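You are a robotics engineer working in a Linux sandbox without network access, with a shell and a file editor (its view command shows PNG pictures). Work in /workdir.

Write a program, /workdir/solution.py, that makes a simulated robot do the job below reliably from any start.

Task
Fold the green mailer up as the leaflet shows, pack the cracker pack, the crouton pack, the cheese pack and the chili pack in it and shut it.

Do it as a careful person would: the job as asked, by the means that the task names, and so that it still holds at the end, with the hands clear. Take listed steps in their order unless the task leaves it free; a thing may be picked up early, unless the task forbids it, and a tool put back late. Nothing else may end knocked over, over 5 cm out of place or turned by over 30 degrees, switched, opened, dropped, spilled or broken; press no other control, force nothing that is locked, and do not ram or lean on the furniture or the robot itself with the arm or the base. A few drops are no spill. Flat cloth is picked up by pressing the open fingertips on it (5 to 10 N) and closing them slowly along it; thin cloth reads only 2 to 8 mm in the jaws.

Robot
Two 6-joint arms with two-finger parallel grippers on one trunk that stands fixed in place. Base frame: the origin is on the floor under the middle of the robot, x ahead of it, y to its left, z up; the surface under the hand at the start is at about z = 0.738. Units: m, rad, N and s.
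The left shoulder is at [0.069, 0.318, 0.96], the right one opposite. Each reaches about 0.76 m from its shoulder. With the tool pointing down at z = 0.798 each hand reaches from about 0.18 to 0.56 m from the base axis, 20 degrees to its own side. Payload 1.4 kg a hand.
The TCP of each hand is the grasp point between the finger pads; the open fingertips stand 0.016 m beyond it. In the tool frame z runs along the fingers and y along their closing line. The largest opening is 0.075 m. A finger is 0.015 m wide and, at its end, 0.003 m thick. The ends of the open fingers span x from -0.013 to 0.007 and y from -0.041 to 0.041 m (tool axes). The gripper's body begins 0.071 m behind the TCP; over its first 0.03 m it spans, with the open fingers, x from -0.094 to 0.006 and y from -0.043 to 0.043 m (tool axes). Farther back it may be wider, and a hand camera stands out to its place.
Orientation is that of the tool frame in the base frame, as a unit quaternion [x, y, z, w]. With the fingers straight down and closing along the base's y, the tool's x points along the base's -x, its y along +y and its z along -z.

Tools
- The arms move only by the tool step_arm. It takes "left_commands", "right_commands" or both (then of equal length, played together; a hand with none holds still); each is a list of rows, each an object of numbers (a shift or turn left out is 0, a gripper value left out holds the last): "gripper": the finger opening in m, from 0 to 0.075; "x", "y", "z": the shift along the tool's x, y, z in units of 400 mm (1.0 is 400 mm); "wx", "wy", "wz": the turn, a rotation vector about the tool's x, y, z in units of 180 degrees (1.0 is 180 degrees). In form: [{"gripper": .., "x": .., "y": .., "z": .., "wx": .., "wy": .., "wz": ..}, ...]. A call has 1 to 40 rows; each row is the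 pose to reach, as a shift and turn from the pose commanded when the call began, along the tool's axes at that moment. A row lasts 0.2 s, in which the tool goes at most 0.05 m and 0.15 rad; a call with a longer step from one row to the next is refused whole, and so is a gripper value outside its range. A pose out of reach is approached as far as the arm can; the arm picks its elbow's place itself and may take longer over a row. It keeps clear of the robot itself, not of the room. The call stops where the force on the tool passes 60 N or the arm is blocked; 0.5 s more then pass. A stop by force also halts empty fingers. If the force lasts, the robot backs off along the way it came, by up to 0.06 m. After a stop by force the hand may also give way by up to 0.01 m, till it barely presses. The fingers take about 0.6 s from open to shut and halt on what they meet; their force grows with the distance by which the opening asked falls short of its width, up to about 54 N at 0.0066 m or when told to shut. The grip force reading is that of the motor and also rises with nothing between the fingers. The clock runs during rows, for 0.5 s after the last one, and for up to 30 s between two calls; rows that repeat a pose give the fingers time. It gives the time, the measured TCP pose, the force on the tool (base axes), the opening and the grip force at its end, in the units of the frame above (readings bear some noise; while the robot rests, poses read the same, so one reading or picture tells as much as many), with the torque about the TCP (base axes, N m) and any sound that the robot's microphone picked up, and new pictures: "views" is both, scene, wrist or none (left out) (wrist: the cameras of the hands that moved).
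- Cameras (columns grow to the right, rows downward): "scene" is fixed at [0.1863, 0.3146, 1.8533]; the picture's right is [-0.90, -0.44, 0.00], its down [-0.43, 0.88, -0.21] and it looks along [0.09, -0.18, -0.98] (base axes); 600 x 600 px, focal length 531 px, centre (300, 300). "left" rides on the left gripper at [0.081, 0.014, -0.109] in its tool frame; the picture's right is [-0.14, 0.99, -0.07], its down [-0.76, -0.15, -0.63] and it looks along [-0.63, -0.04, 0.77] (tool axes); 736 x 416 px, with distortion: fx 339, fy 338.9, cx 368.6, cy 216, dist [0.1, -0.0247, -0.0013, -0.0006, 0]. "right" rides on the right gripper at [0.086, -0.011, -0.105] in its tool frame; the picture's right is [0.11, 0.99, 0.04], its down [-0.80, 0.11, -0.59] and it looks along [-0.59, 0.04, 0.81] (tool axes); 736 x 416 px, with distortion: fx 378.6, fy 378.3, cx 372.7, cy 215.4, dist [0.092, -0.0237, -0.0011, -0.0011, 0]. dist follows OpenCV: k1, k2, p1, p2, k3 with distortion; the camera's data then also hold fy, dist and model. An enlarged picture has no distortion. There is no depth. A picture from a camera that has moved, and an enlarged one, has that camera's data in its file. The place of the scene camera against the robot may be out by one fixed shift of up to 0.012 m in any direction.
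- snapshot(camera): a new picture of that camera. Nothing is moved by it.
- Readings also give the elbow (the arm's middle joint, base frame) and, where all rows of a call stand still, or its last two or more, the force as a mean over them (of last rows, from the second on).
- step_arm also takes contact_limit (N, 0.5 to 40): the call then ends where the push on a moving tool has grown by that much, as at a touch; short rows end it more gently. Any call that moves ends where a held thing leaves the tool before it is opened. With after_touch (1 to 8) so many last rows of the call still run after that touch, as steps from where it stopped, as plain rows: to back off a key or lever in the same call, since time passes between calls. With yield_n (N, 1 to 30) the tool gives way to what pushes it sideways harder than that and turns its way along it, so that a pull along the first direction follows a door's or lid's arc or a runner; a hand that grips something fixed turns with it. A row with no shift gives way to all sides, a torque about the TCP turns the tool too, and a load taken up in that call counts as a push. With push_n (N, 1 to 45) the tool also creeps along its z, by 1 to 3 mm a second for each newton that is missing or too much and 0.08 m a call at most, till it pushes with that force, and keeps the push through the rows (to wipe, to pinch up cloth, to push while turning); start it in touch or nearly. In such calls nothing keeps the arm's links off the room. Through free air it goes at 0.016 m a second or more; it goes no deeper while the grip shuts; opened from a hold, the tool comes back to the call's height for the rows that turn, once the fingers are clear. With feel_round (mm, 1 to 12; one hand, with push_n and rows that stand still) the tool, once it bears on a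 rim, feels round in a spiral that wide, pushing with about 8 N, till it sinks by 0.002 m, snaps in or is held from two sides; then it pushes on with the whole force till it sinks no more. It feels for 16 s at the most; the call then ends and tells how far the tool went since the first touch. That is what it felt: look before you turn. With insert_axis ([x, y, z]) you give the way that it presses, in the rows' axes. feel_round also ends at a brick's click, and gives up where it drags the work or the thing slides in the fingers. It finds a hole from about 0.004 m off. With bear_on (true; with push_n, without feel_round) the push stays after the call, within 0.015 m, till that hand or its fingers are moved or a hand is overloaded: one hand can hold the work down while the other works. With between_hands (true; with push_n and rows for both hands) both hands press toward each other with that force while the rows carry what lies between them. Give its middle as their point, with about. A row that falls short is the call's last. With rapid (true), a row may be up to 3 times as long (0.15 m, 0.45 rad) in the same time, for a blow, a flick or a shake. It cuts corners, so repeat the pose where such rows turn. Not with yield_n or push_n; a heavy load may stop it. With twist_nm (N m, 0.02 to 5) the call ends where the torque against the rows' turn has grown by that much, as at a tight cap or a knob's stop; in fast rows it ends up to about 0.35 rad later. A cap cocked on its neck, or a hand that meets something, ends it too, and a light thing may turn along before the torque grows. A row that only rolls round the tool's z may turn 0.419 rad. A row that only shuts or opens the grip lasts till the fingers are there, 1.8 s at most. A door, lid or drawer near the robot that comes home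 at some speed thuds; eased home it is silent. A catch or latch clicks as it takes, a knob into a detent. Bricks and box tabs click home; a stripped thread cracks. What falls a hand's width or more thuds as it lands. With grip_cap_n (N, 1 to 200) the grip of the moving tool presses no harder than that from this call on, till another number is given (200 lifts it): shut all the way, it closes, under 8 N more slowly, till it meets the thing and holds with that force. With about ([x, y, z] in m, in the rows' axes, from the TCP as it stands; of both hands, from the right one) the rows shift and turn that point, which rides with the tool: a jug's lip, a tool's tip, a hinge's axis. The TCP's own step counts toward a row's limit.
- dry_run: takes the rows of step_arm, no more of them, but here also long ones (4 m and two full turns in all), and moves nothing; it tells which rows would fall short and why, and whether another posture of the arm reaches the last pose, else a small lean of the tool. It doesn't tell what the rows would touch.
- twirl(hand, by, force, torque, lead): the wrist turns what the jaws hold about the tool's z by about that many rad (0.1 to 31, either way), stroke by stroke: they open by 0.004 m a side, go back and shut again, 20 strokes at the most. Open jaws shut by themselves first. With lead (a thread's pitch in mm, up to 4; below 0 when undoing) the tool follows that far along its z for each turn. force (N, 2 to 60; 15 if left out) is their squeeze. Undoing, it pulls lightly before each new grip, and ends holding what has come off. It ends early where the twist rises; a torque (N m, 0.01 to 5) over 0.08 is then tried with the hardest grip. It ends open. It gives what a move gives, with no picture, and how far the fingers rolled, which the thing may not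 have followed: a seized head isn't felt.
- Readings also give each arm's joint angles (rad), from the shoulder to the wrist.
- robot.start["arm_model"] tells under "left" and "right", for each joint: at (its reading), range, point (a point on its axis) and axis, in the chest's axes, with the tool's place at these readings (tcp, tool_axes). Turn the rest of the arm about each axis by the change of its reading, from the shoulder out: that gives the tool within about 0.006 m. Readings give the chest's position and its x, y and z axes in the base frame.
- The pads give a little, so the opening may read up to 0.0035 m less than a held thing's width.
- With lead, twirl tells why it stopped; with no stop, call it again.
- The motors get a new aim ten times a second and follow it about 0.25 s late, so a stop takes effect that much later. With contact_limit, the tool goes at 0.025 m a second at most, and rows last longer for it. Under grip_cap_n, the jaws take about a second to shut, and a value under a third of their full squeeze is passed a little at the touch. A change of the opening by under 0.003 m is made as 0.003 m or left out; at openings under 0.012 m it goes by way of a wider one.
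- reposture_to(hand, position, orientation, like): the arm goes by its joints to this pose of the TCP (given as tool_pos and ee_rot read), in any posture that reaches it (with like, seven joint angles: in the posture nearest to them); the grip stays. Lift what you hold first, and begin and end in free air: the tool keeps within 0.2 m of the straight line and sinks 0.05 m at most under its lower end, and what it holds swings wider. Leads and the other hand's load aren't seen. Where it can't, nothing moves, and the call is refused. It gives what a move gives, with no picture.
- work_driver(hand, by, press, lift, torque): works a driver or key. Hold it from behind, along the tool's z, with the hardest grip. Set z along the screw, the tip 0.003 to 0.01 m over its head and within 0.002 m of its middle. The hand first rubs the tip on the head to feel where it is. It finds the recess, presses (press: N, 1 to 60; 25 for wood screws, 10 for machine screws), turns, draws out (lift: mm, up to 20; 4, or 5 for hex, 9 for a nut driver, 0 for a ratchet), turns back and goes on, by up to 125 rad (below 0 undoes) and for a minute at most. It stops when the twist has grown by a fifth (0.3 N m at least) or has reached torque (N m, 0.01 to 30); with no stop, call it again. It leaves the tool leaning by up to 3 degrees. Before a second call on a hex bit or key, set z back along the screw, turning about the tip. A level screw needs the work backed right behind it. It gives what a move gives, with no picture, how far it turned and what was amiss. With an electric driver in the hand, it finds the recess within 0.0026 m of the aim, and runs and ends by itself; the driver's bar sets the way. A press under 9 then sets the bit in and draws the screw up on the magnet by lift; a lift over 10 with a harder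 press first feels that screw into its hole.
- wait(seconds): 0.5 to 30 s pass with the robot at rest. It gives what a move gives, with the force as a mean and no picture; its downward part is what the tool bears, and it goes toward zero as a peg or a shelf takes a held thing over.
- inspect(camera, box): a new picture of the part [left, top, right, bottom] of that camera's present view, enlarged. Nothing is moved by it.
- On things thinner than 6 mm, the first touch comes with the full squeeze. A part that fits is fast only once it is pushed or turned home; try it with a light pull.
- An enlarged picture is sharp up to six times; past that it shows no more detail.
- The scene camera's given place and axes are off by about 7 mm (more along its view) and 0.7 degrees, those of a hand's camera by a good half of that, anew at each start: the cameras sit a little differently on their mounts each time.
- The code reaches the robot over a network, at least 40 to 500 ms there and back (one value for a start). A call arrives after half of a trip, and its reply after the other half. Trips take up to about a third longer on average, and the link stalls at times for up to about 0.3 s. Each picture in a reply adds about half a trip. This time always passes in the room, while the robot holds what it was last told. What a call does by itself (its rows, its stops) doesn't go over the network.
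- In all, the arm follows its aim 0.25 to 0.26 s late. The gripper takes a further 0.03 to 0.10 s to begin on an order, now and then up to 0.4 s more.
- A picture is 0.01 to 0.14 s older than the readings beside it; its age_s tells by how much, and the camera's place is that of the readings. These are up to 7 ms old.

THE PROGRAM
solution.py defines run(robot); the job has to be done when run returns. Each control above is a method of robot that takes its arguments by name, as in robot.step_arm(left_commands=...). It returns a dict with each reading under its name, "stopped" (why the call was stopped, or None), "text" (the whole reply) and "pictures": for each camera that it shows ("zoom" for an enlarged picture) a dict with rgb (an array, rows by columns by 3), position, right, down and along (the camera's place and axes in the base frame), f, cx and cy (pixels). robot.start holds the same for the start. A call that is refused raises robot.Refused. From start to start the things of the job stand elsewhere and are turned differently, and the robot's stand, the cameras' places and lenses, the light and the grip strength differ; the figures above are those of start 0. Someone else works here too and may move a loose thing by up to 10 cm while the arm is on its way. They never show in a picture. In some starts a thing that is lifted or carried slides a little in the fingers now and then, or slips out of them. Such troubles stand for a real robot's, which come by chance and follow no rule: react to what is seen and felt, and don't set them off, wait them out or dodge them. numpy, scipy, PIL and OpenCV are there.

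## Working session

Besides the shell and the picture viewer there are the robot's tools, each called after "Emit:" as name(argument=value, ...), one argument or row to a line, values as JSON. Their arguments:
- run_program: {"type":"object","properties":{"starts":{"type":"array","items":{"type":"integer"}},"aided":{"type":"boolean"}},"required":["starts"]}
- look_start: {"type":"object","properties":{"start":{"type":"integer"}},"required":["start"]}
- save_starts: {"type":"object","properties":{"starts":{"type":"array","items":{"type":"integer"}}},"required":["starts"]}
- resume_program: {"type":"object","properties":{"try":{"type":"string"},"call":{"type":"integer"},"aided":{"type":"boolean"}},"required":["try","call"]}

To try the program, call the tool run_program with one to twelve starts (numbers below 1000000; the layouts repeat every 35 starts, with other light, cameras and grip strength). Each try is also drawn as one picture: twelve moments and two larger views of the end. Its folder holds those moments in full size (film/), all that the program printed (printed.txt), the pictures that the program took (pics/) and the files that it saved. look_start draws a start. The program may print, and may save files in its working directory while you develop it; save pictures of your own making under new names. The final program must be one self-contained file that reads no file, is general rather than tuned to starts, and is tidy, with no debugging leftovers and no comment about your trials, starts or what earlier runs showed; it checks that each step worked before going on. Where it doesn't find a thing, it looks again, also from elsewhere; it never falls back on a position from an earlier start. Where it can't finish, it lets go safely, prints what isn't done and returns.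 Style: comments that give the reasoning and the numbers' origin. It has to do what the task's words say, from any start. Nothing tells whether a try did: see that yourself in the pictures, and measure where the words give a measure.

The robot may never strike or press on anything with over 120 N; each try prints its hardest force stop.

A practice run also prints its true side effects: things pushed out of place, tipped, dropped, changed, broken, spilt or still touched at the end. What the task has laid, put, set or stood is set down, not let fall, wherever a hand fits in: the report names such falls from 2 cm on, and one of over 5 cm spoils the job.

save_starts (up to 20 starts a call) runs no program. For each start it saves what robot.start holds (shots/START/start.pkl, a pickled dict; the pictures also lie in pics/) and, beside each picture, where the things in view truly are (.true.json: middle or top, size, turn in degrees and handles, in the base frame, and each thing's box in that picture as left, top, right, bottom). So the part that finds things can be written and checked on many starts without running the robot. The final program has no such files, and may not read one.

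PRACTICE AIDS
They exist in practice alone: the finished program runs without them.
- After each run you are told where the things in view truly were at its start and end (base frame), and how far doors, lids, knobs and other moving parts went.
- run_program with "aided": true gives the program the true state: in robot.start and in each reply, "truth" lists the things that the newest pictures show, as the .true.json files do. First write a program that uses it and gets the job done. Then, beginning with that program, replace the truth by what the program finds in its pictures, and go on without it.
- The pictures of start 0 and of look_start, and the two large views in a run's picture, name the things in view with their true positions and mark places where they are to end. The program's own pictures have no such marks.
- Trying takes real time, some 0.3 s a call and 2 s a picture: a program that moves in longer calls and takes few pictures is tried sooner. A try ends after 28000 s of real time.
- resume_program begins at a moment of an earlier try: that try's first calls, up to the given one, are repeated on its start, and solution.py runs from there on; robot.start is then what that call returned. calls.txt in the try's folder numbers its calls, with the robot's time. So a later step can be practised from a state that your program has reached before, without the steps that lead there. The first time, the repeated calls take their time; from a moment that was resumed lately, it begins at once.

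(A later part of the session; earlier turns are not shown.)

View /workdir/tmp/z.jpg

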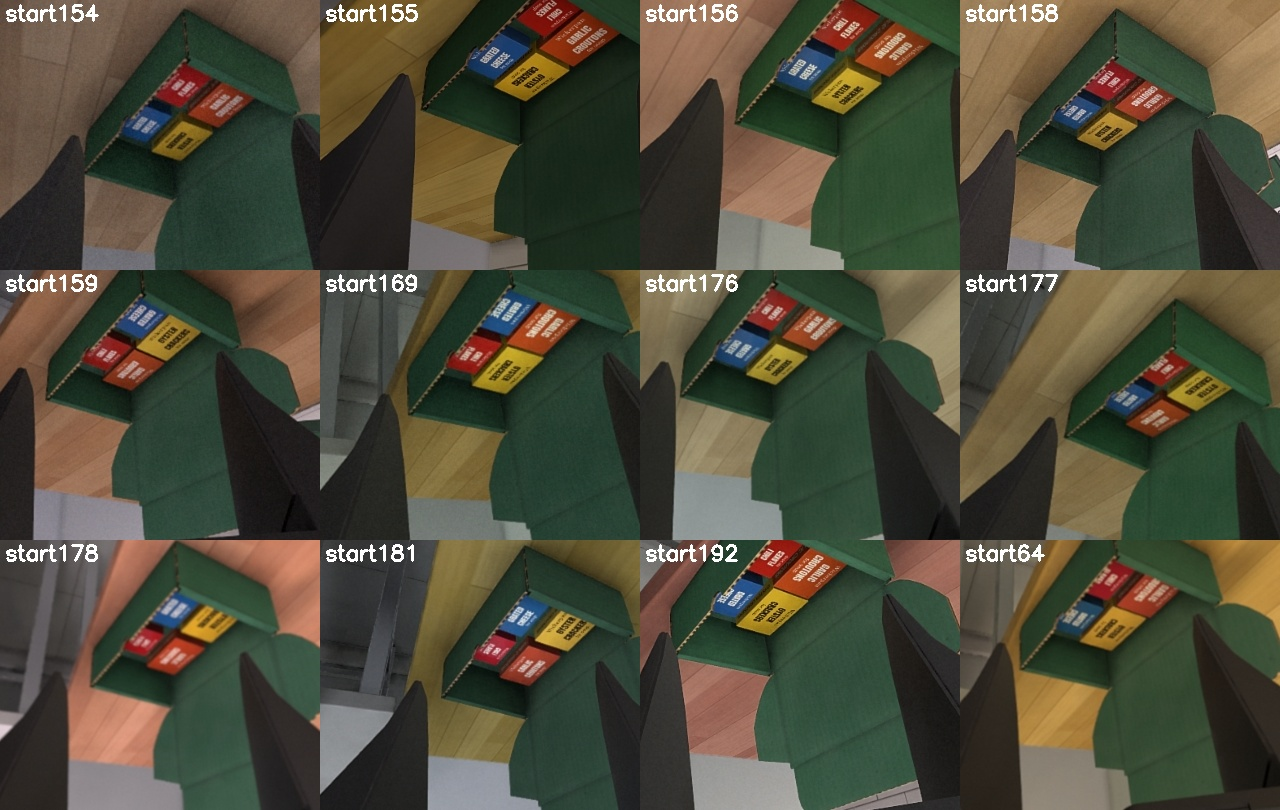

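```bash
cd /workdir && sed -n 1,480p solution.py
```

```text
"""Folds the green mailer, packs the four packs in it and shuts it.

Lengths are in mm, forces in N and angles in degrees (joint angles in rad).
"""
import re
from contextlib import suppress
from copy import copy
from dataclasses import dataclass, replace
from functools import partial
from itertools import product

import cv2
import numpy as np
from scipy.optimize import least_squares
from scipy.spatial.transform import Rotation

LEFT, RIGHT = -1, 1                    # sides, as the sign of the mailer's X
SIDE_NAME = {LEFT: "left", RIGHT: "right"}
UP = np.array([0.0, 0.0, 1.0])


class Trouble(Exception):
    """A step can't be brought to its end."""


def turn(vector):
    """Rotation matrix of a rotation vector in rad."""
    return cv2.Rodrigues(np.array(vector, float))[0]


def turn_of(matrix):
    """Rotation vector in rad of a rotation matrix."""
    return Rotation.from_matrix(matrix).as_rotvec()


def rx(angle):
    return turn([np.radians(angle), 0, 0])


def ry(angle):
    return turn([0, np.radians(angle), 0])


def rz(angle):
    return turn([0, 0, np.radians(angle)])


def cos(angle):
    return np.cos(np.radians(angle))


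def sin(angle):
    return np.sin(np.radians(angle))


def heading(vector):
    return np.degrees(np.arctan2(vector[1], vector[0]))


def wrap(angle, period=360):
    return (angle + period / 2) % period - period / 2


def downward(camera_heading):
    """Tool axes with the fingers straight down and the camera's side at this heading."""
    return rz(camera_heading) @ np.diag([1.0, -1.0, -1.0])


# ---------------------------------------------------------------- the arms

# Link lengths and joint ranges as in robot.start["arm_model"], the ranges less 2 degrees.
SHOULDER_OUT, UPPER_ARM, FOREARM, WRIST_LINK, ELBOW_BEND = 20.0, 264.0, 252.3, 74.0, 0.2402
WRIST_TO_TIP = np.array([44.0, 0.0, 182.2])
TCP_TO_TIP = np.array([0.0, 0.0, 16.0])
RAIL = np.array([6.0, 0.0, -87.0])     # the edge of the rail that the fingers run on, from the tip
CAMERA = np.array([83.0, 0.0, -123.0])           # of a hand: tool axes, from the tip
JOINT_LOW = np.array([-2.5, -1.536, 0.33, -1.536, -1.536, -2.059])
JOINT_HIGH = np.array([2.5, 2.059, 3.054, 1.536, 1.536, 2.059])
# The joints act as springs toward their command (N mm per rad: motor torque over lag), so
# a force at the fingertips is made by commanding the joints that much past where they are.
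JOINT_SPRING = np.array([78.0, 75.0, 75.0, 10.5, 10.5, 10.5]) * 1000
# What the readings leave out, its mean and its spread: the joints' zeros, their flex per metre
# of lever under the hand's weight, and the shift and turn of the arm's frame and of the camera.
ERROR_MEAN = np.r_[[0] * 6, [0.015] * 6, [0] * 4, -0.015, [0] * 7]
ERROR_SPREAD = np.repeat([0.012, 0.05, 0.015, 0.02, 3.0, 0.008, 3.5, 0.007], 3)
MID_REACH = (330, 0, -150)             # from the shoulder
ELBOW_ERROR = 0.15                     # the most that the frame's shift amounts to at the elbow


def hand_shape(opening, margin):
    """Corners of the two fingers, their rail, the wrist and the camera: tool axes, from the tip."""
    def solid(*cuts):
        return np.array([(x, y, z + margin) for z, left, right, near, far in cuts
                         for x in (left - margin, right + margin)
                         for y in (near - margin, far + margin)])

    inner = opening / 2
    finger = solid((0, -5, 6, inner, inner + 3), (-70, -93, 6, inner, inner + 23),
                   (-87, -93, 6, inner, inner + 23))
    return (finger, finger * (1, -1, 1), solid((-87, -97, 6, -43, 43), (-104, -97, 6, -43, 43)),
            solid((-104, -73, -15, -29, 29), (-150, -104, 16, -60, 60), (-250, -104, 16, -60, 60)),
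            solid((-105, 65, 100, -20, 20), (-140, 65, 100, -20, 20)))


@dataclass
class Aim:
    """Where the middle of the fingertips shall be, and the force they shall exert there."""
    tip: np.ndarray
    axes: np.ndarray
    force: np.ndarray = (0.0, 0.0, 0.0)
    grip: float = 0.0                  # opening
    pace: float = 30.0                 # travel per row of 0.2 s
    swing: bool = False                # go evenly by the joints, not in a straight line
    at: np.ndarray = (0.0, 0.0, 0.0)   # where on the hand the force acts, if not at the tips

    def shifted(self, by, **changes):
        return replace(self, tip=self.tip + by, **changes)


class Arm:
    """Kinematics of one arm, both as the readings have it and as it truly stands."""

    def __init__(self, side):
        self.side, self.name = side, SIDE_NAME[side]
        self.shoulder = np.array([60.0, -300.0 * side, 960.0])
        self.trim = np.zeros(6)
        self.assume(0 * ERROR_SPREAD)
        self.read = self.width = self.squeeze = None
        self.sent = self.aim = self.adrift = self.lost_at = None

    def chain(self, q, at=(0, 0, 0)):
        """Tip and tool axes as read at joint angles q, and a hand's point's speed per joint."""
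        plane = turn([0, 0, q[0]])
        place = self.shoulder + plane[:, 0] * SHOULDER_OUT
        pivots, spindles = [self.shoulder], [UP] + [plane[:, 1]] * 3
        for length, pitch in ((UPPER_ARM, q[1]), (FOREARM, q[1] + q[2] - ELBOW_BEND),
                              (WRIST_LINK, sum(q[1:4]))):
            pivots.append(place)
            place = place + length * (plane[:, 0] * np.sin(pitch) + UP * np.cos(pitch))
        wrist = plane @ turn([0, sum(q[1:4]), 0]) @ turn([q[4], 0, 0])
        axes = wrist @ turn([0, 0, q[5]])
        tip = place + axes @ WRIST_TO_TIP
        spindles += [wrist[:, 0], wrist[:, 2]]
        return tip, axes, np.cross(spindles, tip + axes @ at - np.array(pivots + [place, place]))

    def solve(self, tip, axes):
        """The inverse of chain. Out of reach, the elbow's angle comes out below its range."""
        wrist = tip - axes @ WRIST_TO_TIP - self.shoulder
        bearing = np.arctan2(wrist[1], wrist[0])
        local = turn([0, 0, -bearing]) @ axes
        pitch = np.arctan2(local[0, 2], local[2, 2]) % (2 * np.pi)
        out = np.hypot(*wrist[:2]) - SHOULDER_OUT - WRIST_LINK * np.sin(pitch)
        up = wrist[2] - WRIST_LINK * np.cos(pitch)
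        stretch = (out ** 2 + up ** 2 - UPPER_ARM ** 2 - FOREARM ** 2) / (2 * UPPER_ARM * FOREARM)
        bend = np.arccos(np.clip(stretch, -1, 1))
        lift = np.arctan2(out, up) - np.arctan2(FOREARM * np.sin(bend),
                                                UPPER_ARM + FOREARM * np.cos(bend))
        elbow = bend + ELBOW_BEND
        return np.array([bearing, lift, elbow, pitch - lift - elbow,
                         -np.arcsin(np.clip(local[1, 2], -1, 1)),
                         np.arctan2(local[1, 0], local[1, 1])])

    def assume(self, scores):
        """Sets the errors, each given in spreads from its mean. In the middle of its reach the tip
        is read about right, so the frame is shifted against what the joints' errors do there."""
        self.scores, self.error = scores, ERROR_MEAN + scores * ERROR_SPREAD
        q = self.solve(self.shoulder + MID_REACH, downward(180))
        self.shift = (self.error[12:15] - self.slack(q) @ self.chain(q)[2]
                      - np.cross(self.error[15:18], MID_REACH))

    def slack(self, q):
        """How far the joints truly stand from their readings q."""
        return self.error[:6] - self.error[6:12] * self.chain(q)[2][:, 2] / 1000

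    def fade(self, q):
        """The share of the frame's shift and turn that holds; it shrinks as the arm stretches."""
        pitches, links = (q[1], q[1] + q[2] - ELBOW_BEND), (UPPER_ARM, FOREARM)
        span = turn([0, 0, q[0]]) @ (np.sin(pitches) @ links, 0, np.cos(pitches) @ links)
        stretch = abs(self.shift @ span) / (UPPER_ARM * FOREARM) + 1e-9
        return np.clip(ELBOW_ERROR * np.sin(q[2] - ELBOW_BEND) / stretch, 0, 1)

    def place(self, q=None):
        """True tip and tool axes at the readings q (the latest if left out)."""
        q = self.read if q is None else q
        q = q + self.slack(q)
        (tip, axes, _), share = self.chain(q), self.fade(q)
        lean = turn(share * self.error[15:18])
        return self.shoulder + share * self.shift + lean @ (tip - self.shoulder), lean @ axes

    def camera(self, q, position, axes):
        """True place and axes of the hand's camera from those that its picture gives."""
        read_tip, read_axes, _ = self.chain(q)
        tip, tool = self.place(q)
        return (tip + tool @ ((position - read_tip) @ read_axes + self.error[18:21]),
                tool @ turn(self.error[21:24]) @ read_axes.T @ axes)

    def command(self, aim):
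        """Joint angles to command for an aim."""
        share = 1.0
        for _ in range(8):
            lean = turn(share * self.error[15:18])
            q = self.solve(self.shoulder + (aim.tip - self.shoulder - share * self.shift) @ lean,
                           lean.T @ aim.axes)
            share += 0.7 * (self.fade(q) - share)
            if share == 1:
                break
        return (q - self.slack(q - self.error[:6]) + self.trim
                + self.chain(q, aim.at)[2] @ aim.force / JOINT_SPRING)

    def margin(self, *aims):
        """The least room (rad) that these aims leave to the end of a joint's range."""
        q = np.array([self.command(aim) for aim in aims])
        return min((q - JOINT_LOW).min(), (JOINT_HIGH - q).min())

    def digging(self, aim, way):
        """How much harder the tip bears down for each N that holds it back on this way. As on a
        shovel, friction jams it on the table once this passes 1."""
        speeds = self.chain(self.command(aim))[2]
        force = np.linalg.solve(speeds.T / JOINT_SPRING @ speeds, way)
        return -force[2] / (force @ way)

    def rows_to(self, aim):
        """How many rows the way from the present aim to this one takes."""
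        q0, q1 = self.command(self.aim), self.command(aim)
        (tip0, axes0, _), (tip1, axes1, _) = self.chain(q0), self.chain(q1)
        angle = max(np.linalg.norm(turn_of(axes0.T @ axes1)), np.abs(q1 - q0).max() / 1.5)
        return int(max(np.linalg.norm(tip1 - tip0) / aim.pace, angle / 0.12)) + 1

    def between(self, aim, share):
        """The TCP pose to send at this share of the way from the present aim to this one."""
        old = self.aim
        if aim.swing:
            q = (1 - share) * self.command(old) + share * self.command(aim)
        else:
            q = self.command(Aim(old.tip + share * (aim.tip - old.tip),
                                 old.axes @ turn(share * turn_of(old.axes.T @ aim.axes)),
                                 old.force + share * np.subtract(aim.force, old.force),
                                 at=old.at + share * np.subtract(aim.at, old.at)))
        tip, axes, _ = self.chain(np.clip(q, JOINT_LOW, JOINT_HIGH))
        # The robot stops a camera that comes within 95 mm of the shoulder's axis, so it goes round.
        out = (tip + axes @ CAMERA - self.shoulder) * (1, 1, 0)
        if aim.swing and share < 1:
            tip += out * max(110 / np.linalg.norm(out) - 1, 0)
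        return tip - axes @ TCP_TO_TIP, axes


class Rig:
    """The robot, moved by aims. Rows are relative, so it keeps count of what it has sent."""

    def __init__(self, robot):
        self.robot = robot
        self.arms = {side: Arm(side) for side in (LEFT, RIGHT)}
        self.clicks = 0
        self.note(robot.start)
        for arm in self.arms.values():
            self.adopt(arm)

    def note(self, reply):
        self.clicks += str(reply.get("heard")).count("click")
        for arm in self.arms.values():
            axes = Rotation.from_quat(reply[arm.name + "_ee_rot"]).as_matrix()
            tip = 1000 * np.array(reply[arm.name + "_tool_pos"]) + axes @ TCP_TO_TIP
            arm.read, arm.width = arm.solve(tip, axes), 1000 * reply[arm.name + "_width"]
            arm.squeeze = reply[arm.name + "_grasp_force"]
        return reply

    @staticmethod
    def adopt(arm, q=None):
        """Takes the joint angles q, or else those at which the arm stands, as its command."""
        arm.aim = Aim(*arm.place(q), grip=arm.aim.grip if arm.aim else arm.width)
        arm.trim *= 0
        arm.sent, arm.adrift = arm.between(arm.aim, 1), True

    def anchor(self, side):
        """In free air, command the present aim outright, which puts the count right."""
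        arm = self.arms[side]
        try:
            if arm.adrift:
                self.note(self.robot.reposture_to(
                    hand=arm.name, position=(arm.sent[0] / 1000).tolist(),
                    orientation=Rotation.from_matrix(arm.sent[1]).as_quat().tolist()))
            arm.adrift = False
        except self.robot.Refused:
            pass

    def restore(self, side):
        """Takes up again the aim, and with it the push, that a stop has wiped out."""
        arm = self.arms[side]
        aims, trim = {hand: [other.aim] for hand, other in self.arms.items()}, arm.trim.copy()
        self.adopt(arm)
        self.anchor(side)
        arm.trim = trim
        self.move(aims)

    def settle(self, side):
        """Friction and weight leave a free hand up to 7 mm off its aim; this trims that out."""
        arm = self.arms[side]
        for _ in range(3):
            if np.linalg.norm(arm.place()[0] - arm.aim.tip) < 1.5:
                break
            arm.trim = np.clip(arm.command(arm.aim) - arm.read, -0.025, 0.025)
            self.go(side, arm.aim)

    def go(self, side, *aims, **options):
        return self.move({side: aims}, **options)

    def move(self, paths, **options):
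        """Leads the hands through their lists of aims, in step. False if they were stopped."""
        arms = [self.arms[side] for side in paths]
        track, stages = [[(*arm.sent, arm.aim.grip) for arm in arms]], [0]
        for i in range(max(map(len, paths.values()))):
            pairs = [(arm, paths[arm.side][min(i, len(paths[arm.side]) - 1)]) for arm in arms]
            for arm, aim in pairs:
                arm.trim *= not aim.swing
            least = max(arm.rows_to(aim) for arm, aim in pairs)
            for count in range(least, 4 * least + 4):
                leg = [[(*arm.between(aim, k / count), aim.grip) for arm, aim in pairs]
                       for k in range(1, count + 1)]
                # A row may go 50 mm and 0.15 rad.
                if all(np.linalg.norm(b[0] - a[0]) < 48 and np.trace(a[1].T @ b[1]) > 2.979
                       for old, new in zip(track[-1:] + leg, leg) for a, b in zip(old, new)):
                    break
            else:
                raise Trouble("an arm has no smooth way to where it is needed")
            track += leg
            stages += [i] * count
            for arm, aim in pairs:
                arm.aim = replace(aim, swing=False)
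        for first in range(1, len(track), 40):
            commands = {}
            for arm, poses in zip(arms, zip(*track[first:first + 40])):
                start, frame = arm.sent
                commands[arm.name + "_commands"] = [
                    dict(zip(("x", "y", "z", "wx", "wy", "wz", "gripper"), map(float, (
                        *(tcp - start) @ frame / 400, *turn_of(frame.T @ axes) / np.pi,
                        np.clip(grip, 0, 75) / 1000)))) for tcp, axes, grip in poses]
                arm.sent = poses[-1][:2]
            reply = self.note(self.robot.step_arm(**commands, **options))
            # After a stop the command is where the arm stands, also that of an arm at rest; after
            # a row that would meet the robot itself, it is about that row.
            short = re.search(r"out of reach[^:]*: rows? (\d+)", reply["text"])
            if short or reply["stopped"]:
                for arm, (tcp, axes, _) in zip(arms, track[first + int(short[1]) - 2 if short else 0]):
                    self.adopt(arm, short and arm.solve(tcp + axes @ TCP_TO_TIP, axes))
                    self.anchor(arm.side)
                for side in self.arms.keys() - paths.keys() if reply["stopped"] else ():
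                    self.restore(side)
                # The robot stops where it loses a thing, or where a panel slides off one finger.
                row = re.search(r"stopped in row (\d+).*left the tool", reply["text"])
                if not row:
                    return False
                for arm in arms:
                    arm.lost_at = arm.place()[0]
                stage = stages[first + int(row[1]) - 1]
                return self.move({side: path[stage:] or path[-1:] for side, path in paths.items()},
                                 **options)
        return True

    def view(self, side):
        arm = self.arms[side]
        return View(self.robot.snapshot(camera=arm.name)["pictures"][arm.name], arm)

    def overview(self):
        return View(self.robot.snapshot(camera="scene")["pictures"]["scene"])


# ---------------------------------------------------------------- seeing the mailer

class View:
    """A picture without distortion, with its camera and its pixels sorted by colour."""

    def __init__(self, picture, arm=None):
        self.lens = np.array([[picture["f"], 0, picture["cx"] - 0.5],
                              [0, picture.get("fy", picture["f"]), picture["cy"] - 0.5],
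                              [0, 0, 1]])
        self.rgb = np.ascontiguousarray(picture["rgb"], np.uint8)
        if picture.get("dist") is not None:
            self.rgb = cv2.undistort(self.rgb, self.lens, np.array(picture["dist"], float))
        self.arm = arm
        self.given = (arm and arm.read, 1000 * np.array(picture["position"]),
                      np.array([picture["right"], picture["down"], picture["along"]]).T)
        self.place_camera()
        self.free = np.uint8(self.rgb.any(-1))          # what the hand itself doesn't hide
        for part in hand_shape(arm.width, 4)[:3] if arm else ():
            tip, axes = arm.place()
            cv2.fillPoly(self.free, [cv2.convexHull(np.int32(self.pixels(tip + part @ axes.T)))], 0)
        self.sort_pixels()

    def sort_pixels(self):
        """Sets the masks of the board, the table, the packs, and of what tells of the board."""
        # Of their summed channels, the board has about 0.12 more green than red, and the table
        # and the board's cut edges at least 0.14 more red than blue.
        red, green, blue = cv2.split(cv2.GaussianBlur(self.rgb.astype(np.float32), (0, 0), 0.7))
        total = red + green + blue + 20
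        warmth = (red - blue) / total
        greenness = (green - red) / total * ((warmth < 0.17) & (green > blue))
        board = np.median(np.append(greenness[greenness > 0.065], 0.12))
        self.mask = np.float32(np.clip((greenness / board - 0.25) / 0.3, 0, 1))
        # A camera's cast may make grey things up to 0.11 warm, which its own grey hand tells.
        hand = (cv2.dilate(self.free, np.ones((15, 15))) == 0) & self.rgb.any(-1)
        warm = warmth > max(np.median(np.append(warmth[hand], 0)) + 0.04, 0.07)
        table = cv2.erode(np.uint8(warm & (self.mask < 0.1)), np.ones((3, 3))) * self.free > 0
        # In log colour ratios, the wood, grey things and their blends lie within 0.05 of one
        # line, and the packs' yellow, orange, red and blue 0.15 to 1 away from it.
        logs = np.log(cv2.GaussianBlur(self.rgb.astype(np.float32), (0, 0), 1) + 10)
        ratios = logs[..., :2] - logs[..., 1:]
        wood = np.median(np.vstack([ratios[table], [0.25, 0.25]]), 0)
        share = np.clip(ratios @ wood / (wood @ wood), 0, 1.15)
        oddness = np.linalg.norm(ratios - share[..., None] * wood, axis=-1) * (self.mask < 0.3)
        self.hue = np.int16(wrap(heading(np.moveaxis(ratios, -1, 0)) + 30))    # rises from blue to yellow
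        self.wood = (share > 0.6) * self.free
        self.vivid = (oddness > 0.125) * self.free
        # Gloss may give the yellow pack's top the very hue of the wood. But it is 0.3 or more
        # lighter than the wood around it, whose planks differ by about 0.1.
        light = logs[..., 0]
        ground = np.where(self.wood, light, np.median(np.append(light[self.wood > 0], 5)))
        ground = cv2.medianBlur(np.uint8(45 * ground[::4, ::4] + 0.5), 61) / 45
        lighter = np.maximum(light - cv2.resize(ground, light.shape[::-1]), 0)
        pale = (np.hypot(oddness / 0.09, lighter / 0.2) > 1) & (self.wood | (red > 245))
        self.tinted = self.vivid | pale * self.free
        # The table and the white leaflet tell that there is no board. The dark hands and the packs
        # may hide it, as the white arms do from the scene camera, and in deep shade it is black.
        white = (total > 0.8 * np.median(np.append(total[table], 500))) & bool(self.arm)
        known = np.uint8((self.mask > 0.5) | warm | white)
        known = cv2.erode(cv2.dilate(known, np.ones((5, 5))), np.ones((7, 7))) * self.free
        packs = cv2.dilate(cv2.erode(self.vivid, np.ones((7, 7))), np.ones((13, 13)))
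        self.known = known * (1 - packs) * ((total > 60) | (self.mask > 0.5))

    def place_camera(self):
        self.position, self.axes = self.arm.camera(*self.given) if self.arm else self.given[1:]

    def pixels(self, points):
        local = (points - self.position) @ self.axes
        depth = np.maximum(local[..., 2:], 10)
        return local[..., :2] / depth * np.diag(self.lens)[:2] + self.lens[:2, 2]

    def spot(self, pixel, height):
        """The point at this height that a pixel shows."""
        ray = self.axes @ np.linalg.solve(self.lens, (*pixel, 1))
        return self.position + ray * (height - self.position[2]) / min(ray[2], -1e-3)

    def sample(self, image, points):
        """The image's values at a grid of points; 0 outside the picture."""
        return cv2.remap(image, self.pixels(points).astype(np.float32), None, cv2.INTER_LINEAR)


def blank_panels():
    """The die-cut as measured in pictures of the flat blank: for each panel its parent, the
    way it extends from its crease, the crease's distance that way, and its outline. X runs
    along the mailer to its right and Y toward the lid, from the middle of its floor."""
    def both(*half):
        return list(half) + [(-x, y) for x, y in reversed(half)]

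    panels = {
        "floor": (None, None, None, both((103.2, -64), (103.2, 64))),
        "front wall": ("floor", (0, -1), 64, both(
            (100, -64), (100, -126.4), (11, -126.4), (9.5, -121), (4, -116))),
        "back wall": ("floor", (0, 1), 64, both((100, 64), (100, 127.1))),
        "lid": ("back wall", (0, 1), 127.1, both((92.2, 127.1), (92.2, 251.7))),
        "tuck flap": ("lid", (0, 1), 251.7, both(
            (87.7, 251.7), (87.7, 290), (82, 302.5), (69, 309.6))),
    }
    ear = [(100, 66.3), (155, 66.3), (159.5, 71.7), (159.5, 109), (134, 123), (100, 125.3)]
    for side, word in SIDE_NAME.items():
        for name, parent, crease, outline in (
                ("front ear", "front wall", 100, [(x, -y) for x, y in ear]),
                ("back ear", "back wall", 100, ear),
                ("outer wall", "floor", 103.2,
                 [(103.2, -65.3), (166.3, -65.3), (166.3, 65.3), (103.2, 65.3)]),
                ("wall top", word + " outer wall", 166.3,
                 [(166.3, -63), (173.1, -61), (173.1, 61), (166.3, 63)]),
                ("inner wall", word + " wall top", 173.1,
                 [(173.1, -61), (233.8, -58), (233.8, 58), (173.1, 61)]),
                ("lid wing", "lid", 92.2,
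                 [(92.2, 130), (102, 131.8), (109.3, 135.5), (120, 144), (130, 156), (146, 182),
                  (146, 226.5), (92.2, 246)])):
            panels[word + " " + name] = (parent, (side, 0), crease,
                                         [(side * x, y) for x, y in outline])
    return panels
```

Emit:
run_program(
  starts=[30,31,32,33,34,175,179,183,185,200],
)

```text
start 30: the program ran to its end; ended at 1826 s after 864 calls; force stops 0; side effects: none; picture: runs/116_start30/film.png
truly, at the start (base frame, m): green mailer middle [0.382, 0.204, 0.733], turned -70.0 degrees; cracker pack middle [0.498, 0.452, 0.74], turned 86.0 degrees; green mailer inside top [0.386, 0.205, 0.735], turned -70.0 degrees; crouton pack middle [0.59, 0.476, 0.74], turned -114.0 degrees; cheese pack middle [0.506, -0.282, 0.74], turned 24.0 degrees; chili pack middle [0.497, -0.138, 0.74], turned 28.0 degrees; green mailer left inner wall middle [0.312, 0.395, 0.733], turned to 0.0 degrees (shut 90.0, open 0.0); green mailer left wall top middle [0.324, 0.363, 0.733], turned to 0.0 degrees (shut 90.0, open 0.0); green mailer left outer wall middle [0.336, 0.33, 0.733], turned to 0.0 degrees (shut 90.0, open 0.0); green mailer left back ear middle [0.426, 0.357, 0.733], turned to 0.0 degrees (shut 90.0, open 0.0); green mailer left front ear middle [0.249, 0.292, 0.733], turned to -0.0 degrees (shut 90.0, open 0.0); dome lid middle [0.404, 0.866, 0.74], turned 101.0 degrees; green mailer left lid wing middle [0.521, 0.378, 0.733], turned to 0.0 degrees (shut 90.0, open 0.0); dome lid middle [0.528, 0.805, 0.74], turned 139.0 degrees
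truly, at the end (base frame, m): green mailer middle [0.46, -0.004, 0.733], turned -92.0 degrees; green mailer right wall top middle [0.456, -0.104, 0.796], turned to 91.3 degrees (shut 90.0, open 0.0); green mailer left wall top middle [0.464, 0.096, 0.796], turned to 91.1 degrees (shut 90.0, open 0.0); green mailer right lid wing middle [0.456, -0.097, 0.77], turned to 89.0 degrees (shut 90.0, open 0.0); green mailer right outer wall middle [0.455, -0.108, 0.765], turned to 89.6 degrees (shut 90.0, open 0.0); green mailer right inner wall middle [0.456, -0.101, 0.765], turned to 88.0 degrees (shut 90.0, open 0.0); green mailer left lid wing middle [0.464, 0.088, 0.77], turned to 89.0 degrees (shut 90.0, open 0.0); green mailer left outer wall middle [0.464, 0.099, 0.765], turned to 89.6 degrees (shut 90.0, open 0.0); green mailer left inner wall middle [0.464, 0.092, 0.765], turned to 88.3 degrees (shut 90.0, open 0.0); green mailer front wall middle [0.395, -0.002, 0.765], turned to 89.2 degrees (shut 90.0, open 0.0); green mailer tuck flap middle [0.399, -0.002, 0.764], turned to 88.6 degrees (shut 90.0, open 0.0); green mailer lid middle [0.46, -0.004, 0.794], turned to 91.0 degrees (shut 90.0, open 0.0); green mailer back wall middle [0.523, -0.007, 0.765], turned to 91.1 degrees (shut 90.0, open 0.0)
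truly, parts that move: green mailer left inner wall turns from 90 (shut) to 0 (open) degrees: 0 at the start, 0 to 109.3 on the way, 88.3 at the end; green mailer left wall top turns from 90 (shut) to 0 (open) degrees: 0 at the start, 0 to 98.8 on the way, 91.1 at the end; green mailer left outer wall turns from 90 (shut) to 0 (open) degrees: 0 at the start, 0 to 90.4 on the way, 89.6 at the end; green mailer left back ear turns from 90 (shut) to 0 (open) degrees: 0 at the start, 0 to 154.5 on the way, 89.6 at the end; green mailer left front ear turns from 90 (shut) to 0 (open) degrees: -0 at the start, -2.3 to 163.6 on the way, 89.6 at the end; green mailer left lid wing turns from 90 (shut) to 0 (open) degrees: 0 at the start, -0.3 to 94.1 on the way, 89 at the end; green mailer front wall turns from 90 (shut) to 0 (open) degrees: 0 at the start, 0 to 135.6 on the way, 89.2 at the end; green mailer back wall turns from 90 (shut) to 0 (open) degrees: -0 at the start, -0.1 to 91.3 on the way, 91.1 at the end
The mailer is folded, packed and shut.

start 31: the program ran to its end; ended at 1475 s after 747 calls; force stops 0; side effects: none; picture: runs/116_start31/film.png
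truly, at the start (base frame, m): green mailer middle [0.377, -0.079, 0.748], turned -95.0 degrees; cracker pack middle [0.509, -0.354, 0.756], turned 107.0 degrees; green mailer inside top [0.381, -0.08, 0.749], turned -95.0 degrees; crouton pack middle [0.524, 0.323, 0.756], turned 68.0 degrees; cheese pack middle [0.527, 0.202, 0.755], turned 27.0 degrees; chili pack middle [0.34, -0.414, 0.755], turned -176.0 degrees; green mailer right outer wall middle [0.365, -0.214, 0.748], turned to 0.0 degrees (shut 90.0, open 0.0); green mailer right wall top middle [0.362, -0.248, 0.748], turned to 0.0 degrees (shut 90.0, open 0.0); green mailer right front ear middle [0.272, -0.199, 0.748], turned to -0.0 degrees (shut 90.0, open 0.0); green mailer right inner wall middle [0.359, -0.283, 0.748], turned to 0.0 degrees (shut 90.0, open 0.0); green mailer right back ear middle [0.46, -0.216, 0.748], turned to 0.0 degrees (shut 90.0, open 0.0); green mailer front wall middle [0.282, -0.071, 0.748], turned to 0.0 degrees (shut 90.0, open 0.0); green mailer back wall middle [0.472, -0.088, 0.748], turned to -0.0 degrees (shut 90.0, open 0.0); green mailer right lid wing middle [0.557, -0.211, 0.748], turned to 0.0 degrees (shut 90.0, open 0.0); green mailer lid middle [0.566, -0.096, 0.748], turned to -0.0 degrees (shut 90.0, open 0.0); wooden taster spoon middle [0.404, 0.67, 0.795], turned -97.0 degrees
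truly, at the end (base frame, m): green mailer middle [0.455, 0.0, 0.748], turned -90.0 degrees; green mailer right wall top middle [0.454, -0.1, 0.811], turned to 90.6 degrees (shut 90.0, open 0.0); green mailer left wall top middle [0.455, 0.101, 0.811], turned to 90.6 degrees (shut 90.0, open 0.0); green mailer right lid wing middle [0.454, -0.092, 0.785], turned to 89.0 degrees (shut 90.0, open 0.0); green mailer right outer wall middle [0.454, -0.103, 0.779], turned to 89.6 degrees (shut 90.0, open 0.0); green mailer left lid wing middle [0.455, 0.093, 0.785], turned to 89.0 degrees (shut 90.0, open 0.0); green mailer left outer wall middle [0.455, 0.104, 0.779], turned to 89.6 degrees (shut 90.0, open 0.0); green mailer right inner wall middle [0.454, -0.096, 0.78], turned to 88.8 degrees (shut 90.0, open 0.0); green mailer left inner wall middle [0.455, 0.097, 0.78], turned to 88.7 degrees (shut 90.0, open 0.0); green mailer front wall middle [0.391, 0.001, 0.779], turned to 89.3 degrees (shut 90.0, open 0.0); green mailer tuck flap middle [0.394, 0.001, 0.778], turned to 88.5 degrees (shut 90.0, open 0.0); green mailer lid middle [0.455, 0.0, 0.808], turned to 91.1 degrees (shut 90.0, open 0.0); green mailer back wall middle [0.518, 0.0, 0.779], turned to 91.0 degrees (shut 90.0, open 0.0)
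truly, parts that move: green mailer right outer wall turns from 90 (shut) to 0 (open) degrees: 0 at the start, 0 to 90.4 on the way, 89.6 at the end; green mailer right wall top turns from 90 (shut) to 0 (open) degrees: 0 at the start, 0 to 98.9 on the way, 90.6 at the end; green mailer right front ear turns from 90 (shut) to 0 (open) degrees: -0 at the start, -0.3 to 162.3 on the way, 89.6 at the end; green mailer right inner wall turns from 90 (shut) to 0 (open) degrees: 0 at the start, 0 to 110.3 on the way, 88.8 at the end; green mailer right back ear turns from 90 (shut) to 0 (open) degrees: 0 at the start, 0 to 153.4 on the way, 89.6 at the end; green mailer front wall turns from 90 (shut) to 0 (open) degrees: 0 at the start, 0 to 134.3 on the way, 89.3 at the end; green mailer back wall turns from 90 (shut) to 0 (open) degrees: -0 at the start, -0.4 to 91.3 on the way, 91 at the end; green mailer right lid wing turns from 90 (shut) to 0 (open) degrees: 0 at the start, -0.2 to 95 on the way, 89 at the end
The mailer is folded, packed and shut.

start 32: the program ran to its end; ended at 1436 s after 739 calls; force stops 0; side effects: none; picture: runs/116_start32/film.png
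truly, at the start (base frame, m): green mailer middle [0.406, 0.047, 0.743], turned -102.0 degrees; cracker pack middle [0.47, -0.253, 0.751], turned -22.0 degrees; green mailer inside top [0.41, 0.047, 0.744], turned -102.0 degrees; crouton pack middle [0.57, 0.328, 0.751], turned 163.0 degrees; cheese pack middle [0.429, -0.41, 0.75], turned -129.0 degrees; chili pack middle [0.653, 0.188, 0.75], turned -28.0 degrees; green mailer left front ear middle [0.342, 0.193, 0.743], turned to -0.0 degrees (shut 90.0, open 0.0); green mailer right inner wall middle [0.362, -0.152, 0.743], turned to 0.0 degrees (shut 90.0, open 0.0); green mailer right wall top middle [0.37, -0.118, 0.743], turned to 0.0 degrees (shut 90.0, open 0.0); green mailer left outer wall middle [0.435, 0.179, 0.743], turned to 0.0 degrees (shut 90.0, open 0.0); green mailer left wall top middle [0.443, 0.213, 0.743], turned to 0.0 degrees (shut 90.0, open 0.0); green mailer right outer wall middle [0.377, -0.084, 0.743], turned to 0.0 degrees (shut 90.0, open 0.0); green mailer front wall middle [0.313, 0.068, 0.743], turned to 0.0 degrees (shut 90.0, open 0.0); green mailer left inner wall middle [0.45, 0.247, 0.743], turned to 0.0 degrees (shut 90.0, open 0.0); green mailer right front ear middle [0.286, -0.058, 0.743], turned to -0.0 degrees (shut 90.0, open 0.0); green mailer right back ear middle [0.47, -0.099, 0.743], turned to 0.0 degrees (shut 90.0, open 0.0)
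truly, at the end (base frame, m): green mailer middle [0.458, -0.011, 0.743], turned -94.0 degrees; green mailer right wall top middle [0.45, -0.111, 0.806], turned to 93.0 degrees (shut 90.0, open 0.0); green mailer left wall top middle [0.466, 0.089, 0.806], turned to 90.9 degrees (shut 90.0, open 0.0); green mailer right lid wing middle [0.451, -0.104, 0.78], turned to 89.0 degrees (shut 90.0, open 0.0); green mailer right outer wall middle [0.45, -0.115, 0.775], turned to 89.6 degrees (shut 90.0, open 0.0); green mailer right inner wall middle [0.451, -0.107, 0.775], turned to 86.3 degrees (shut 90.0, open 0.0); green mailer left lid wing middle [0.465, 0.081, 0.78], turned to 89.0 degrees (shut 90.0, open 0.0); green mailer left outer wall middle [0.466, 0.092, 0.775], turned to 89.6 degrees (shut 90.0, open 0.0); green mailer front wall middle [0.394, -0.006, 0.774], turned to 89.3 degrees (shut 90.0, open 0.0); green mailer left inner wall middle [0.465, 0.085, 0.775], turned to 88.5 degrees (shut 90.0, open 0.0); green mailer tuck flap middle [0.397, -0.007, 0.773], turned to 88.2 degrees (shut 90.0, open 0.0); green mailer lid middle [0.459, -0.011, 0.804], turned to 91.3 degrees (shut 90.0, open 0.0); green mailer back wall middle [0.521, -0.016, 0.775], turned to 90.8 degrees (shut 90.0, open 0.0)
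truly, parts that move: green mailer left front ear turns from 90 (shut) to 0 (open) degrees: -0 at the start, -0.1 to 161.7 on the way, 89.6 at the end; green mailer right inner wall turns from 90 (shut) to 0 (open) degrees: 0 at the start, 0 to 111.2 on the way, 86.3 at the end; green mailer right wall top turns from 90 (shut) to 0 (open) degrees: 0 at the start, 0 to 98.7 on the way, 93 at the end; green mailer left outer wall turns from 90 (shut) to 0 (open) degrees: 0 at the start, 0 to 90.4 on the way, 89.6 at the end; green mailer left wall top turns from 90 (shut) to 0 (open) degrees: 0 at the start, 0 to 98.6 on the way, 90.9 at the end; green mailer right outer wall turns from 90 (shut) to 0 (open) degrees: 0 at the start, 0 to 90.4 on the way, 89.6 at the end; green mailer front wall turns from 90 (shut) to 0 (open) degrees: 0 at the start, 0 to 134.1 on the way, 89.3 at the end; green mailer left inner wall turns from 90 (shut) to 0 (open) degrees: 0 at the start, 0 to 107.8 on the way, 88.5 at the end
The mailer is folded, packed and shut.

start 33: the program ran to its end; ended at 1518 s after 759 calls; force stops 0; side effects: none; picture: runs/116_start33/film.png
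truly, at the start (base frame, m): green mailer middle [0.362, -0.011, 0.746], turned -112.0 degrees; cracker pack middle [0.413, -0.434, 0.754], turned 175.0 degrees; green mailer inside top [0.365, -0.012, 0.748], turned -112.0 degrees; crouton pack middle [0.34, -0.377, 0.754], turned -118.0 degrees; cheese pack middle [0.341, 0.24, 0.753], turned -116.0 degrees; chili pack middle [0.476, 0.335, 0.753], turned -117.0 degrees; green mailer left front ear middle [0.322, 0.144, 0.746], turned to -0.0 degrees (shut 90.0, open 0.0); green mailer right back ear middle [0.401, -0.165, 0.746], turned to 0.0 degrees (shut 90.0, open 0.0); green mailer right outer wall middle [0.311, -0.136, 0.746], turned to 0.0 degrees (shut 90.0, open 0.0); green mailer right wall top middle [0.298, -0.168, 0.746], turned to 0.0 degrees (shut 90.0, open 0.0); green mailer right inner wall middle [0.286, -0.2, 0.746], turned to 0.0 degrees (shut 90.0, open 0.0); green mailer front wall middle [0.273, 0.025, 0.746], turned to 0.0 degrees (shut 90.0, open 0.0); green mailer left outer wall middle [0.412, 0.115, 0.746], turned to 0.0 degrees (shut 90.0, open 0.0); green mailer left wall top middle [0.425, 0.147, 0.746], turned to 0.0 degrees (shut 90.0, open 0.0); green mailer right lid wing middle [0.496, -0.189, 0.746], turned to 0.0 degrees (shut 90.0, open 0.0); green mailer left inner wall middle [0.437, 0.179, 0.746], turned to 0.0 degrees (shut 90.0, open 0.0)
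truly, at the end (base frame, m): green mailer middle [0.466, -0.007, 0.746], turned -93.0 degrees; green mailer right wall top middle [0.461, -0.107, 0.809], turned to 90.9 degrees (shut 90.0, open 0.0); green mailer left wall top middle [0.471, 0.093, 0.809], turned to 90.5 degrees (shut 90.0, open 0.0); green mailer right lid wing middle [0.461, -0.099, 0.784], turned to 89.0 degrees (shut 90.0, open 0.0); green mailer right outer wall middle [0.46, -0.11, 0.778], turned to 89.6 degrees (shut 90.0, open 0.0); green mailer right inner wall middle [0.461, -0.103, 0.778], turned to 88.5 degrees (shut 90.0, open 0.0); green mailer left lid wing middle [0.471, 0.086, 0.784], turned to 89.0 degrees (shut 90.0, open 0.0); green mailer left outer wall middle [0.471, 0.097, 0.778], turned to 89.6 degrees (shut 90.0, open 0.0); green mailer left inner wall middle [0.471, 0.09, 0.778], turned to 88.9 degrees (shut 90.0, open 0.0); green mailer front wall middle [0.401, -0.003, 0.778], turned to 89.3 degrees (shut 90.0, open 0.0); green mailer tuck flap middle [0.404, -0.004, 0.777], turned to 88.4 degrees (shut 90.0, open 0.0); green mailer lid middle [0.466, -0.007, 0.807], turned to 91.2 degrees (shut 90.0, open 0.0); green mailer back wall middle [0.529, -0.01, 0.778], turned to 90.9 degrees (shut 90.0, open 0.0)
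truly, parts that move: green mailer left front ear turns from 90 (shut) to 0 (open) degrees: -0 at the start, -3.9 to 161.6 on the way, 89.6 at the end; green mailer right back ear turns from 90 (shut) to 0 (open) degrees: 0 at the start, 0 to 155.1 on the way, 89.6 at the end; green mailer right outer wall turns from 90 (shut) to 0 (open) degrees: 0 at the start, 0 to 90.4 on the way, 89.6 at the end; green mailer right wall top turns from 90 (shut) to 0 (open) degrees: 0 at the start, 0 to 98.4 on the way, 90.9 at the end; green mailer right inner wall turns from 90 (shut) to 0 (open) degrees: 0 at the start, 0 to 110.3 on the way, 88.5 at the end; green mailer front wall turns from 90 (shut) to 0 (open) degrees: 0 at the start, 0 to 136.5 on the way, 89.3 at the end; green mailer left outer wall turns from 90 (shut) to 0 (open) degrees: 0 at the start, 0 to 90.4 on the way, 89.6 at the end; green mailer left wall top turns from 90 (shut) to 0 (open) degrees: 0 at the start, 0 to 94.1 on the way, 90.5 at the end
The mailer is folded, packed and shut.

start 34: the program ran to its end; ended at 1643 s after 863 calls; force stops 0; side effects: none; picture: runs/116_start34/film.png
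truly, at the start (base frame, m): green mailer middle [0.435, 0.141, 0.74], turned -99.0 degrees; cracker pack middle [0.659, 0.369, 0.748], turned -39.0 degrees; green mailer inside top [0.439, 0.141, 0.741], turned -99.0 degrees; crouton pack middle [0.425, 0.454, 0.748], turned 135.0 degrees; cheese pack middle [0.477, -0.132, 0.747], turned -172.0 degrees; chili pack middle [0.415, -0.231, 0.747], turned -137.0 degrees; green mailer left front ear middle [0.361, 0.283, 0.74], turned to -0.0 degrees (shut 90.0, open 0.0); green mailer front wall middle [0.341, 0.156, 0.74], turned to 0.0 degrees (shut 90.0, open 0.0); green mailer left outer wall middle [0.455, 0.275, 0.74], turned to 0.0 degrees (shut 90.0, open 0.0); green mailer left wall top middle [0.461, 0.309, 0.74], turned to 0.0 degrees (shut 90.0, open 0.0); green mailer left inner wall middle [0.466, 0.343, 0.74], turned to 0.0 degrees (shut 90.0, open 0.0); green mailer right front ear middle [0.322, 0.029, 0.74], turned to -0.0 degrees (shut 90.0, open 0.0); green mailer left back ear middle [0.548, 0.254, 0.74], turned to 0.0 degrees (shut 90.0, open 0.0); green mailer back wall middle [0.529, 0.127, 0.74], turned to -0.0 degrees (shut 90.0, open 0.0); green mailer right outer wall middle [0.414, 0.008, 0.74], turned to 0.0 degrees (shut 90.0, open 0.0); green mailer right wall top middle [0.409, -0.027, 0.74], turned to 0.0 degrees (shut 90.0, open 0.0)
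truly, at the end (base frame, m): green mailer middle [0.456, -0.006, 0.74], turned -93.0 degrees; green mailer right wall top middle [0.451, -0.106, 0.803], turned to 90.9 degrees (shut 90.0, open 0.0); green mailer left wall top middle [0.46, 0.095, 0.803], turned to 90.9 degrees (shut 90.0, open 0.0); green mailer right lid wing middle [0.451, -0.098, 0.777], turned to 89.0 degrees (shut 90.0, open 0.0); green mailer right outer wall middle [0.451, -0.109, 0.772], turned to 89.6 degrees (shut 90.0, open 0.0); green mailer right inner wall middle [0.451, -0.102, 0.772], turned to 88.5 degrees (shut 90.0, open 0.0); green mailer left lid wing middle [0.46, 0.087, 0.777], turned to 89.0 degrees (shut 90.0, open 0.0); green mailer left outer wall middle [0.46, 0.098, 0.772], turned to 89.6 degrees (shut 90.0, open 0.0); green mailer left inner wall middle [0.46, 0.091, 0.772], turned to 88.5 degrees (shut 90.0, open 0.0); green mailer front wall middle [0.391, -0.002, 0.771], turned to 89.2 degrees (shut 90.0, open 0.0); green mailer tuck flap middle [0.394, -0.003, 0.77], turned to 88.6 degrees (shut 90.0, open 0.0); green mailer lid middle [0.456, -0.006, 0.801], turned to 91.0 degrees (shut 90.0, open 0.0); green mailer back wall middle [0.519, -0.009, 0.772], turned to 91.1 degrees (shut 90.0, open 0.0)
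truly, parts that move: green mailer left front ear turns from 90 (shut) to 0 (open) degrees: -0 at the start, -0.2 to 162.7 on the way, 89.6 at the end; green mailer front wall turns from 90 (shut) to 0 (open) degrees: 0 at the start, 0 to 134.2 on the way, 89.2 at the end; green mailer left outer wall turns from 90 (shut) to 0 (open) degrees: 0 at the start, 0 to 90.4 on the way, 89.6 at the end; green mailer left wall top turns from 90 (shut) to 0 (open) degrees: 0 at the start, 0 to 98.9 on the way, 90.9 at the end; green mailer left inner wall turns from 90 (shut) to 0 (open) degrees: 0 at the start, 0 to 110.3 on the way, 88.5 at the end; green mailer right front ear turns from 90 (shut) to 0 (open) degrees: -0 at the start, -0.2 to 161.1 on the way, 89.6 at the end; green mailer left back ear turns from 90 (shut) to 0 (open) degrees: 0 at the start, 0 to 155.9 on the way, 89.6 at the end; green mailer back wall turns from 90 (shut) to 0 (open) degrees: -0 at the start, -0.2 to 91.3 on the way, 91.1 at the end
The mailer is folded, packed and shut.

start 175: the program ran to its end; ended at 1437 s after 844 calls; force stops 0; side effects: none; picture: runs/116_start175/film.png
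truly, at the start (base frame, m): green mailer middle [0.286, 0.143, 0.739], turned -90.0 degrees; cracker pack middle [0.243, 0.603, 0.747], turned -112.0 degrees; green mailer inside top [0.29, 0.143, 0.741], turned -90.0 degrees; crouton pack middle [0.355, -0.247, 0.747], turned -5.0 degrees; cheese pack middle [0.346, 0.575, 0.746], turned -138.0 degrees; chili pack middle [0.416, -0.067, 0.746], turned -116.0 degrees; green mailer right outer wall middle [0.287, 0.008, 0.739], turned to 0.0 degrees (shut 90.0, open 0.0); green mailer right wall top middle [0.287, -0.027, 0.739], turned to 0.0 degrees (shut 90.0, open 0.0); green mailer right front ear middle [0.193, 0.014, 0.739], turned to -0.0 degrees (shut 90.0, open 0.0); green mailer right inner wall middle [0.287, -0.061, 0.739], turned to 0.0 degrees (shut 90.0, open 0.0); green mailer right back ear middle [0.381, 0.015, 0.739], turned to 0.0 degrees (shut 90.0, open 0.0); green mailer front wall middle [0.191, 0.142, 0.739], turned to 0.0 degrees (shut 90.0, open 0.0); green mailer left wall top middle [0.286, 0.313, 0.739], turned to 0.0 degrees (shut 90.0, open 0.0); green mailer left front ear middle [0.192, 0.271, 0.739], turned to -0.0 degrees (shut 90.0, open 0.0); green mailer left inner wall middle [0.286, 0.347, 0.739], turned to 0.0 degrees (shut 90.0, open 0.0); green mailer left outer wall middle [0.286, 0.278, 0.739], turned to 0.0 degrees (shut 90.0, open 0.0)
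truly, at the end (base frame, m): green mailer middle [0.455, -0.02, 0.739], turned -97.0 degrees; green mailer right wall top middle [0.442, -0.119, 0.802], turned to 90.3 degrees (shut 90.0, open 0.0); green mailer right lid wing middle [0.443, -0.112, 0.777], turned to 89.0 degrees (shut 90.0, open 0.0); green mailer right outer wall middle [0.442, -0.123, 0.771], turned to 89.6 degrees (shut 90.0, open 0.0); green mailer right inner wall middle [0.443, -0.116, 0.771], turned to 89.1 degrees (shut 90.0, open 0.0); green mailer left wall top middle [0.468, 0.079, 0.802], turned to 90.2 degrees (shut 90.0, open 0.0); green mailer front wall middle [0.391, -0.012, 0.771], turned to 89.3 degrees (shut 90.0, open 0.0); green mailer tuck flap middle [0.394, -0.012, 0.77], turned to 88.5 degrees (shut 90.0, open 0.0); green mailer lid middle [0.455, -0.02, 0.8], turned to 91.0 degrees (shut 90.0, open 0.0); green mailer left lid wing middle [0.467, 0.072, 0.777], turned to 89.0 degrees (shut 90.0, open 0.0); green mailer left outer wall middle [0.468, 0.083, 0.771], turned to 89.6 degrees (shut 90.0, open 0.0); green mailer left inner wall middle [0.467, 0.076, 0.771], turned to 89.1 degrees (shut 90.0, open 0.0); green mailer back wall middle [0.518, -0.028, 0.771], turned to 91.1 degrees (shut 90.0, open 0.0)
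truly, parts that move: green mailer right outer wall turns from 90 (shut) to 0 (open) degrees: 0 at the start, 0 to 90.4 on the way, 89.6 at the end; green mailer right wall top turns from 90 (shut) to 0 (open) degrees: 0 at the start, 0 to 98.9 on the way, 90.3 at the end; green mailer right front ear turns from 90 (shut) to 0 (open) degrees: -0 at the start, -1.3 to 160.1 on the way, 89.6 at the end; green mailer right inner wall turns from 90 (shut) to 0 (open) degrees: 0 at the start, 0 to 111.2 on the way, 89.1 at the end; green mailer right back ear turns from 90 (shut) to 0 (open) degrees: 0 at the start, 0 to 155.2 on the way, 89.6 at the end; green mailer front wall turns from 90 (shut) to 0 (open) degrees: 0 at the start, 0 to 134.9 on the way, 89.3 at the end; green mailer left wall top turns from 90 (shut) to 0 (open) degrees: 0 at the start, 0 to 98.8 on the way, 90.2 at the end; green mailer left front ear turns from 90 (shut) to 0 (open) degrees: -0 at the start, -1.3 to 160.5 on the way, 89.6 at the end
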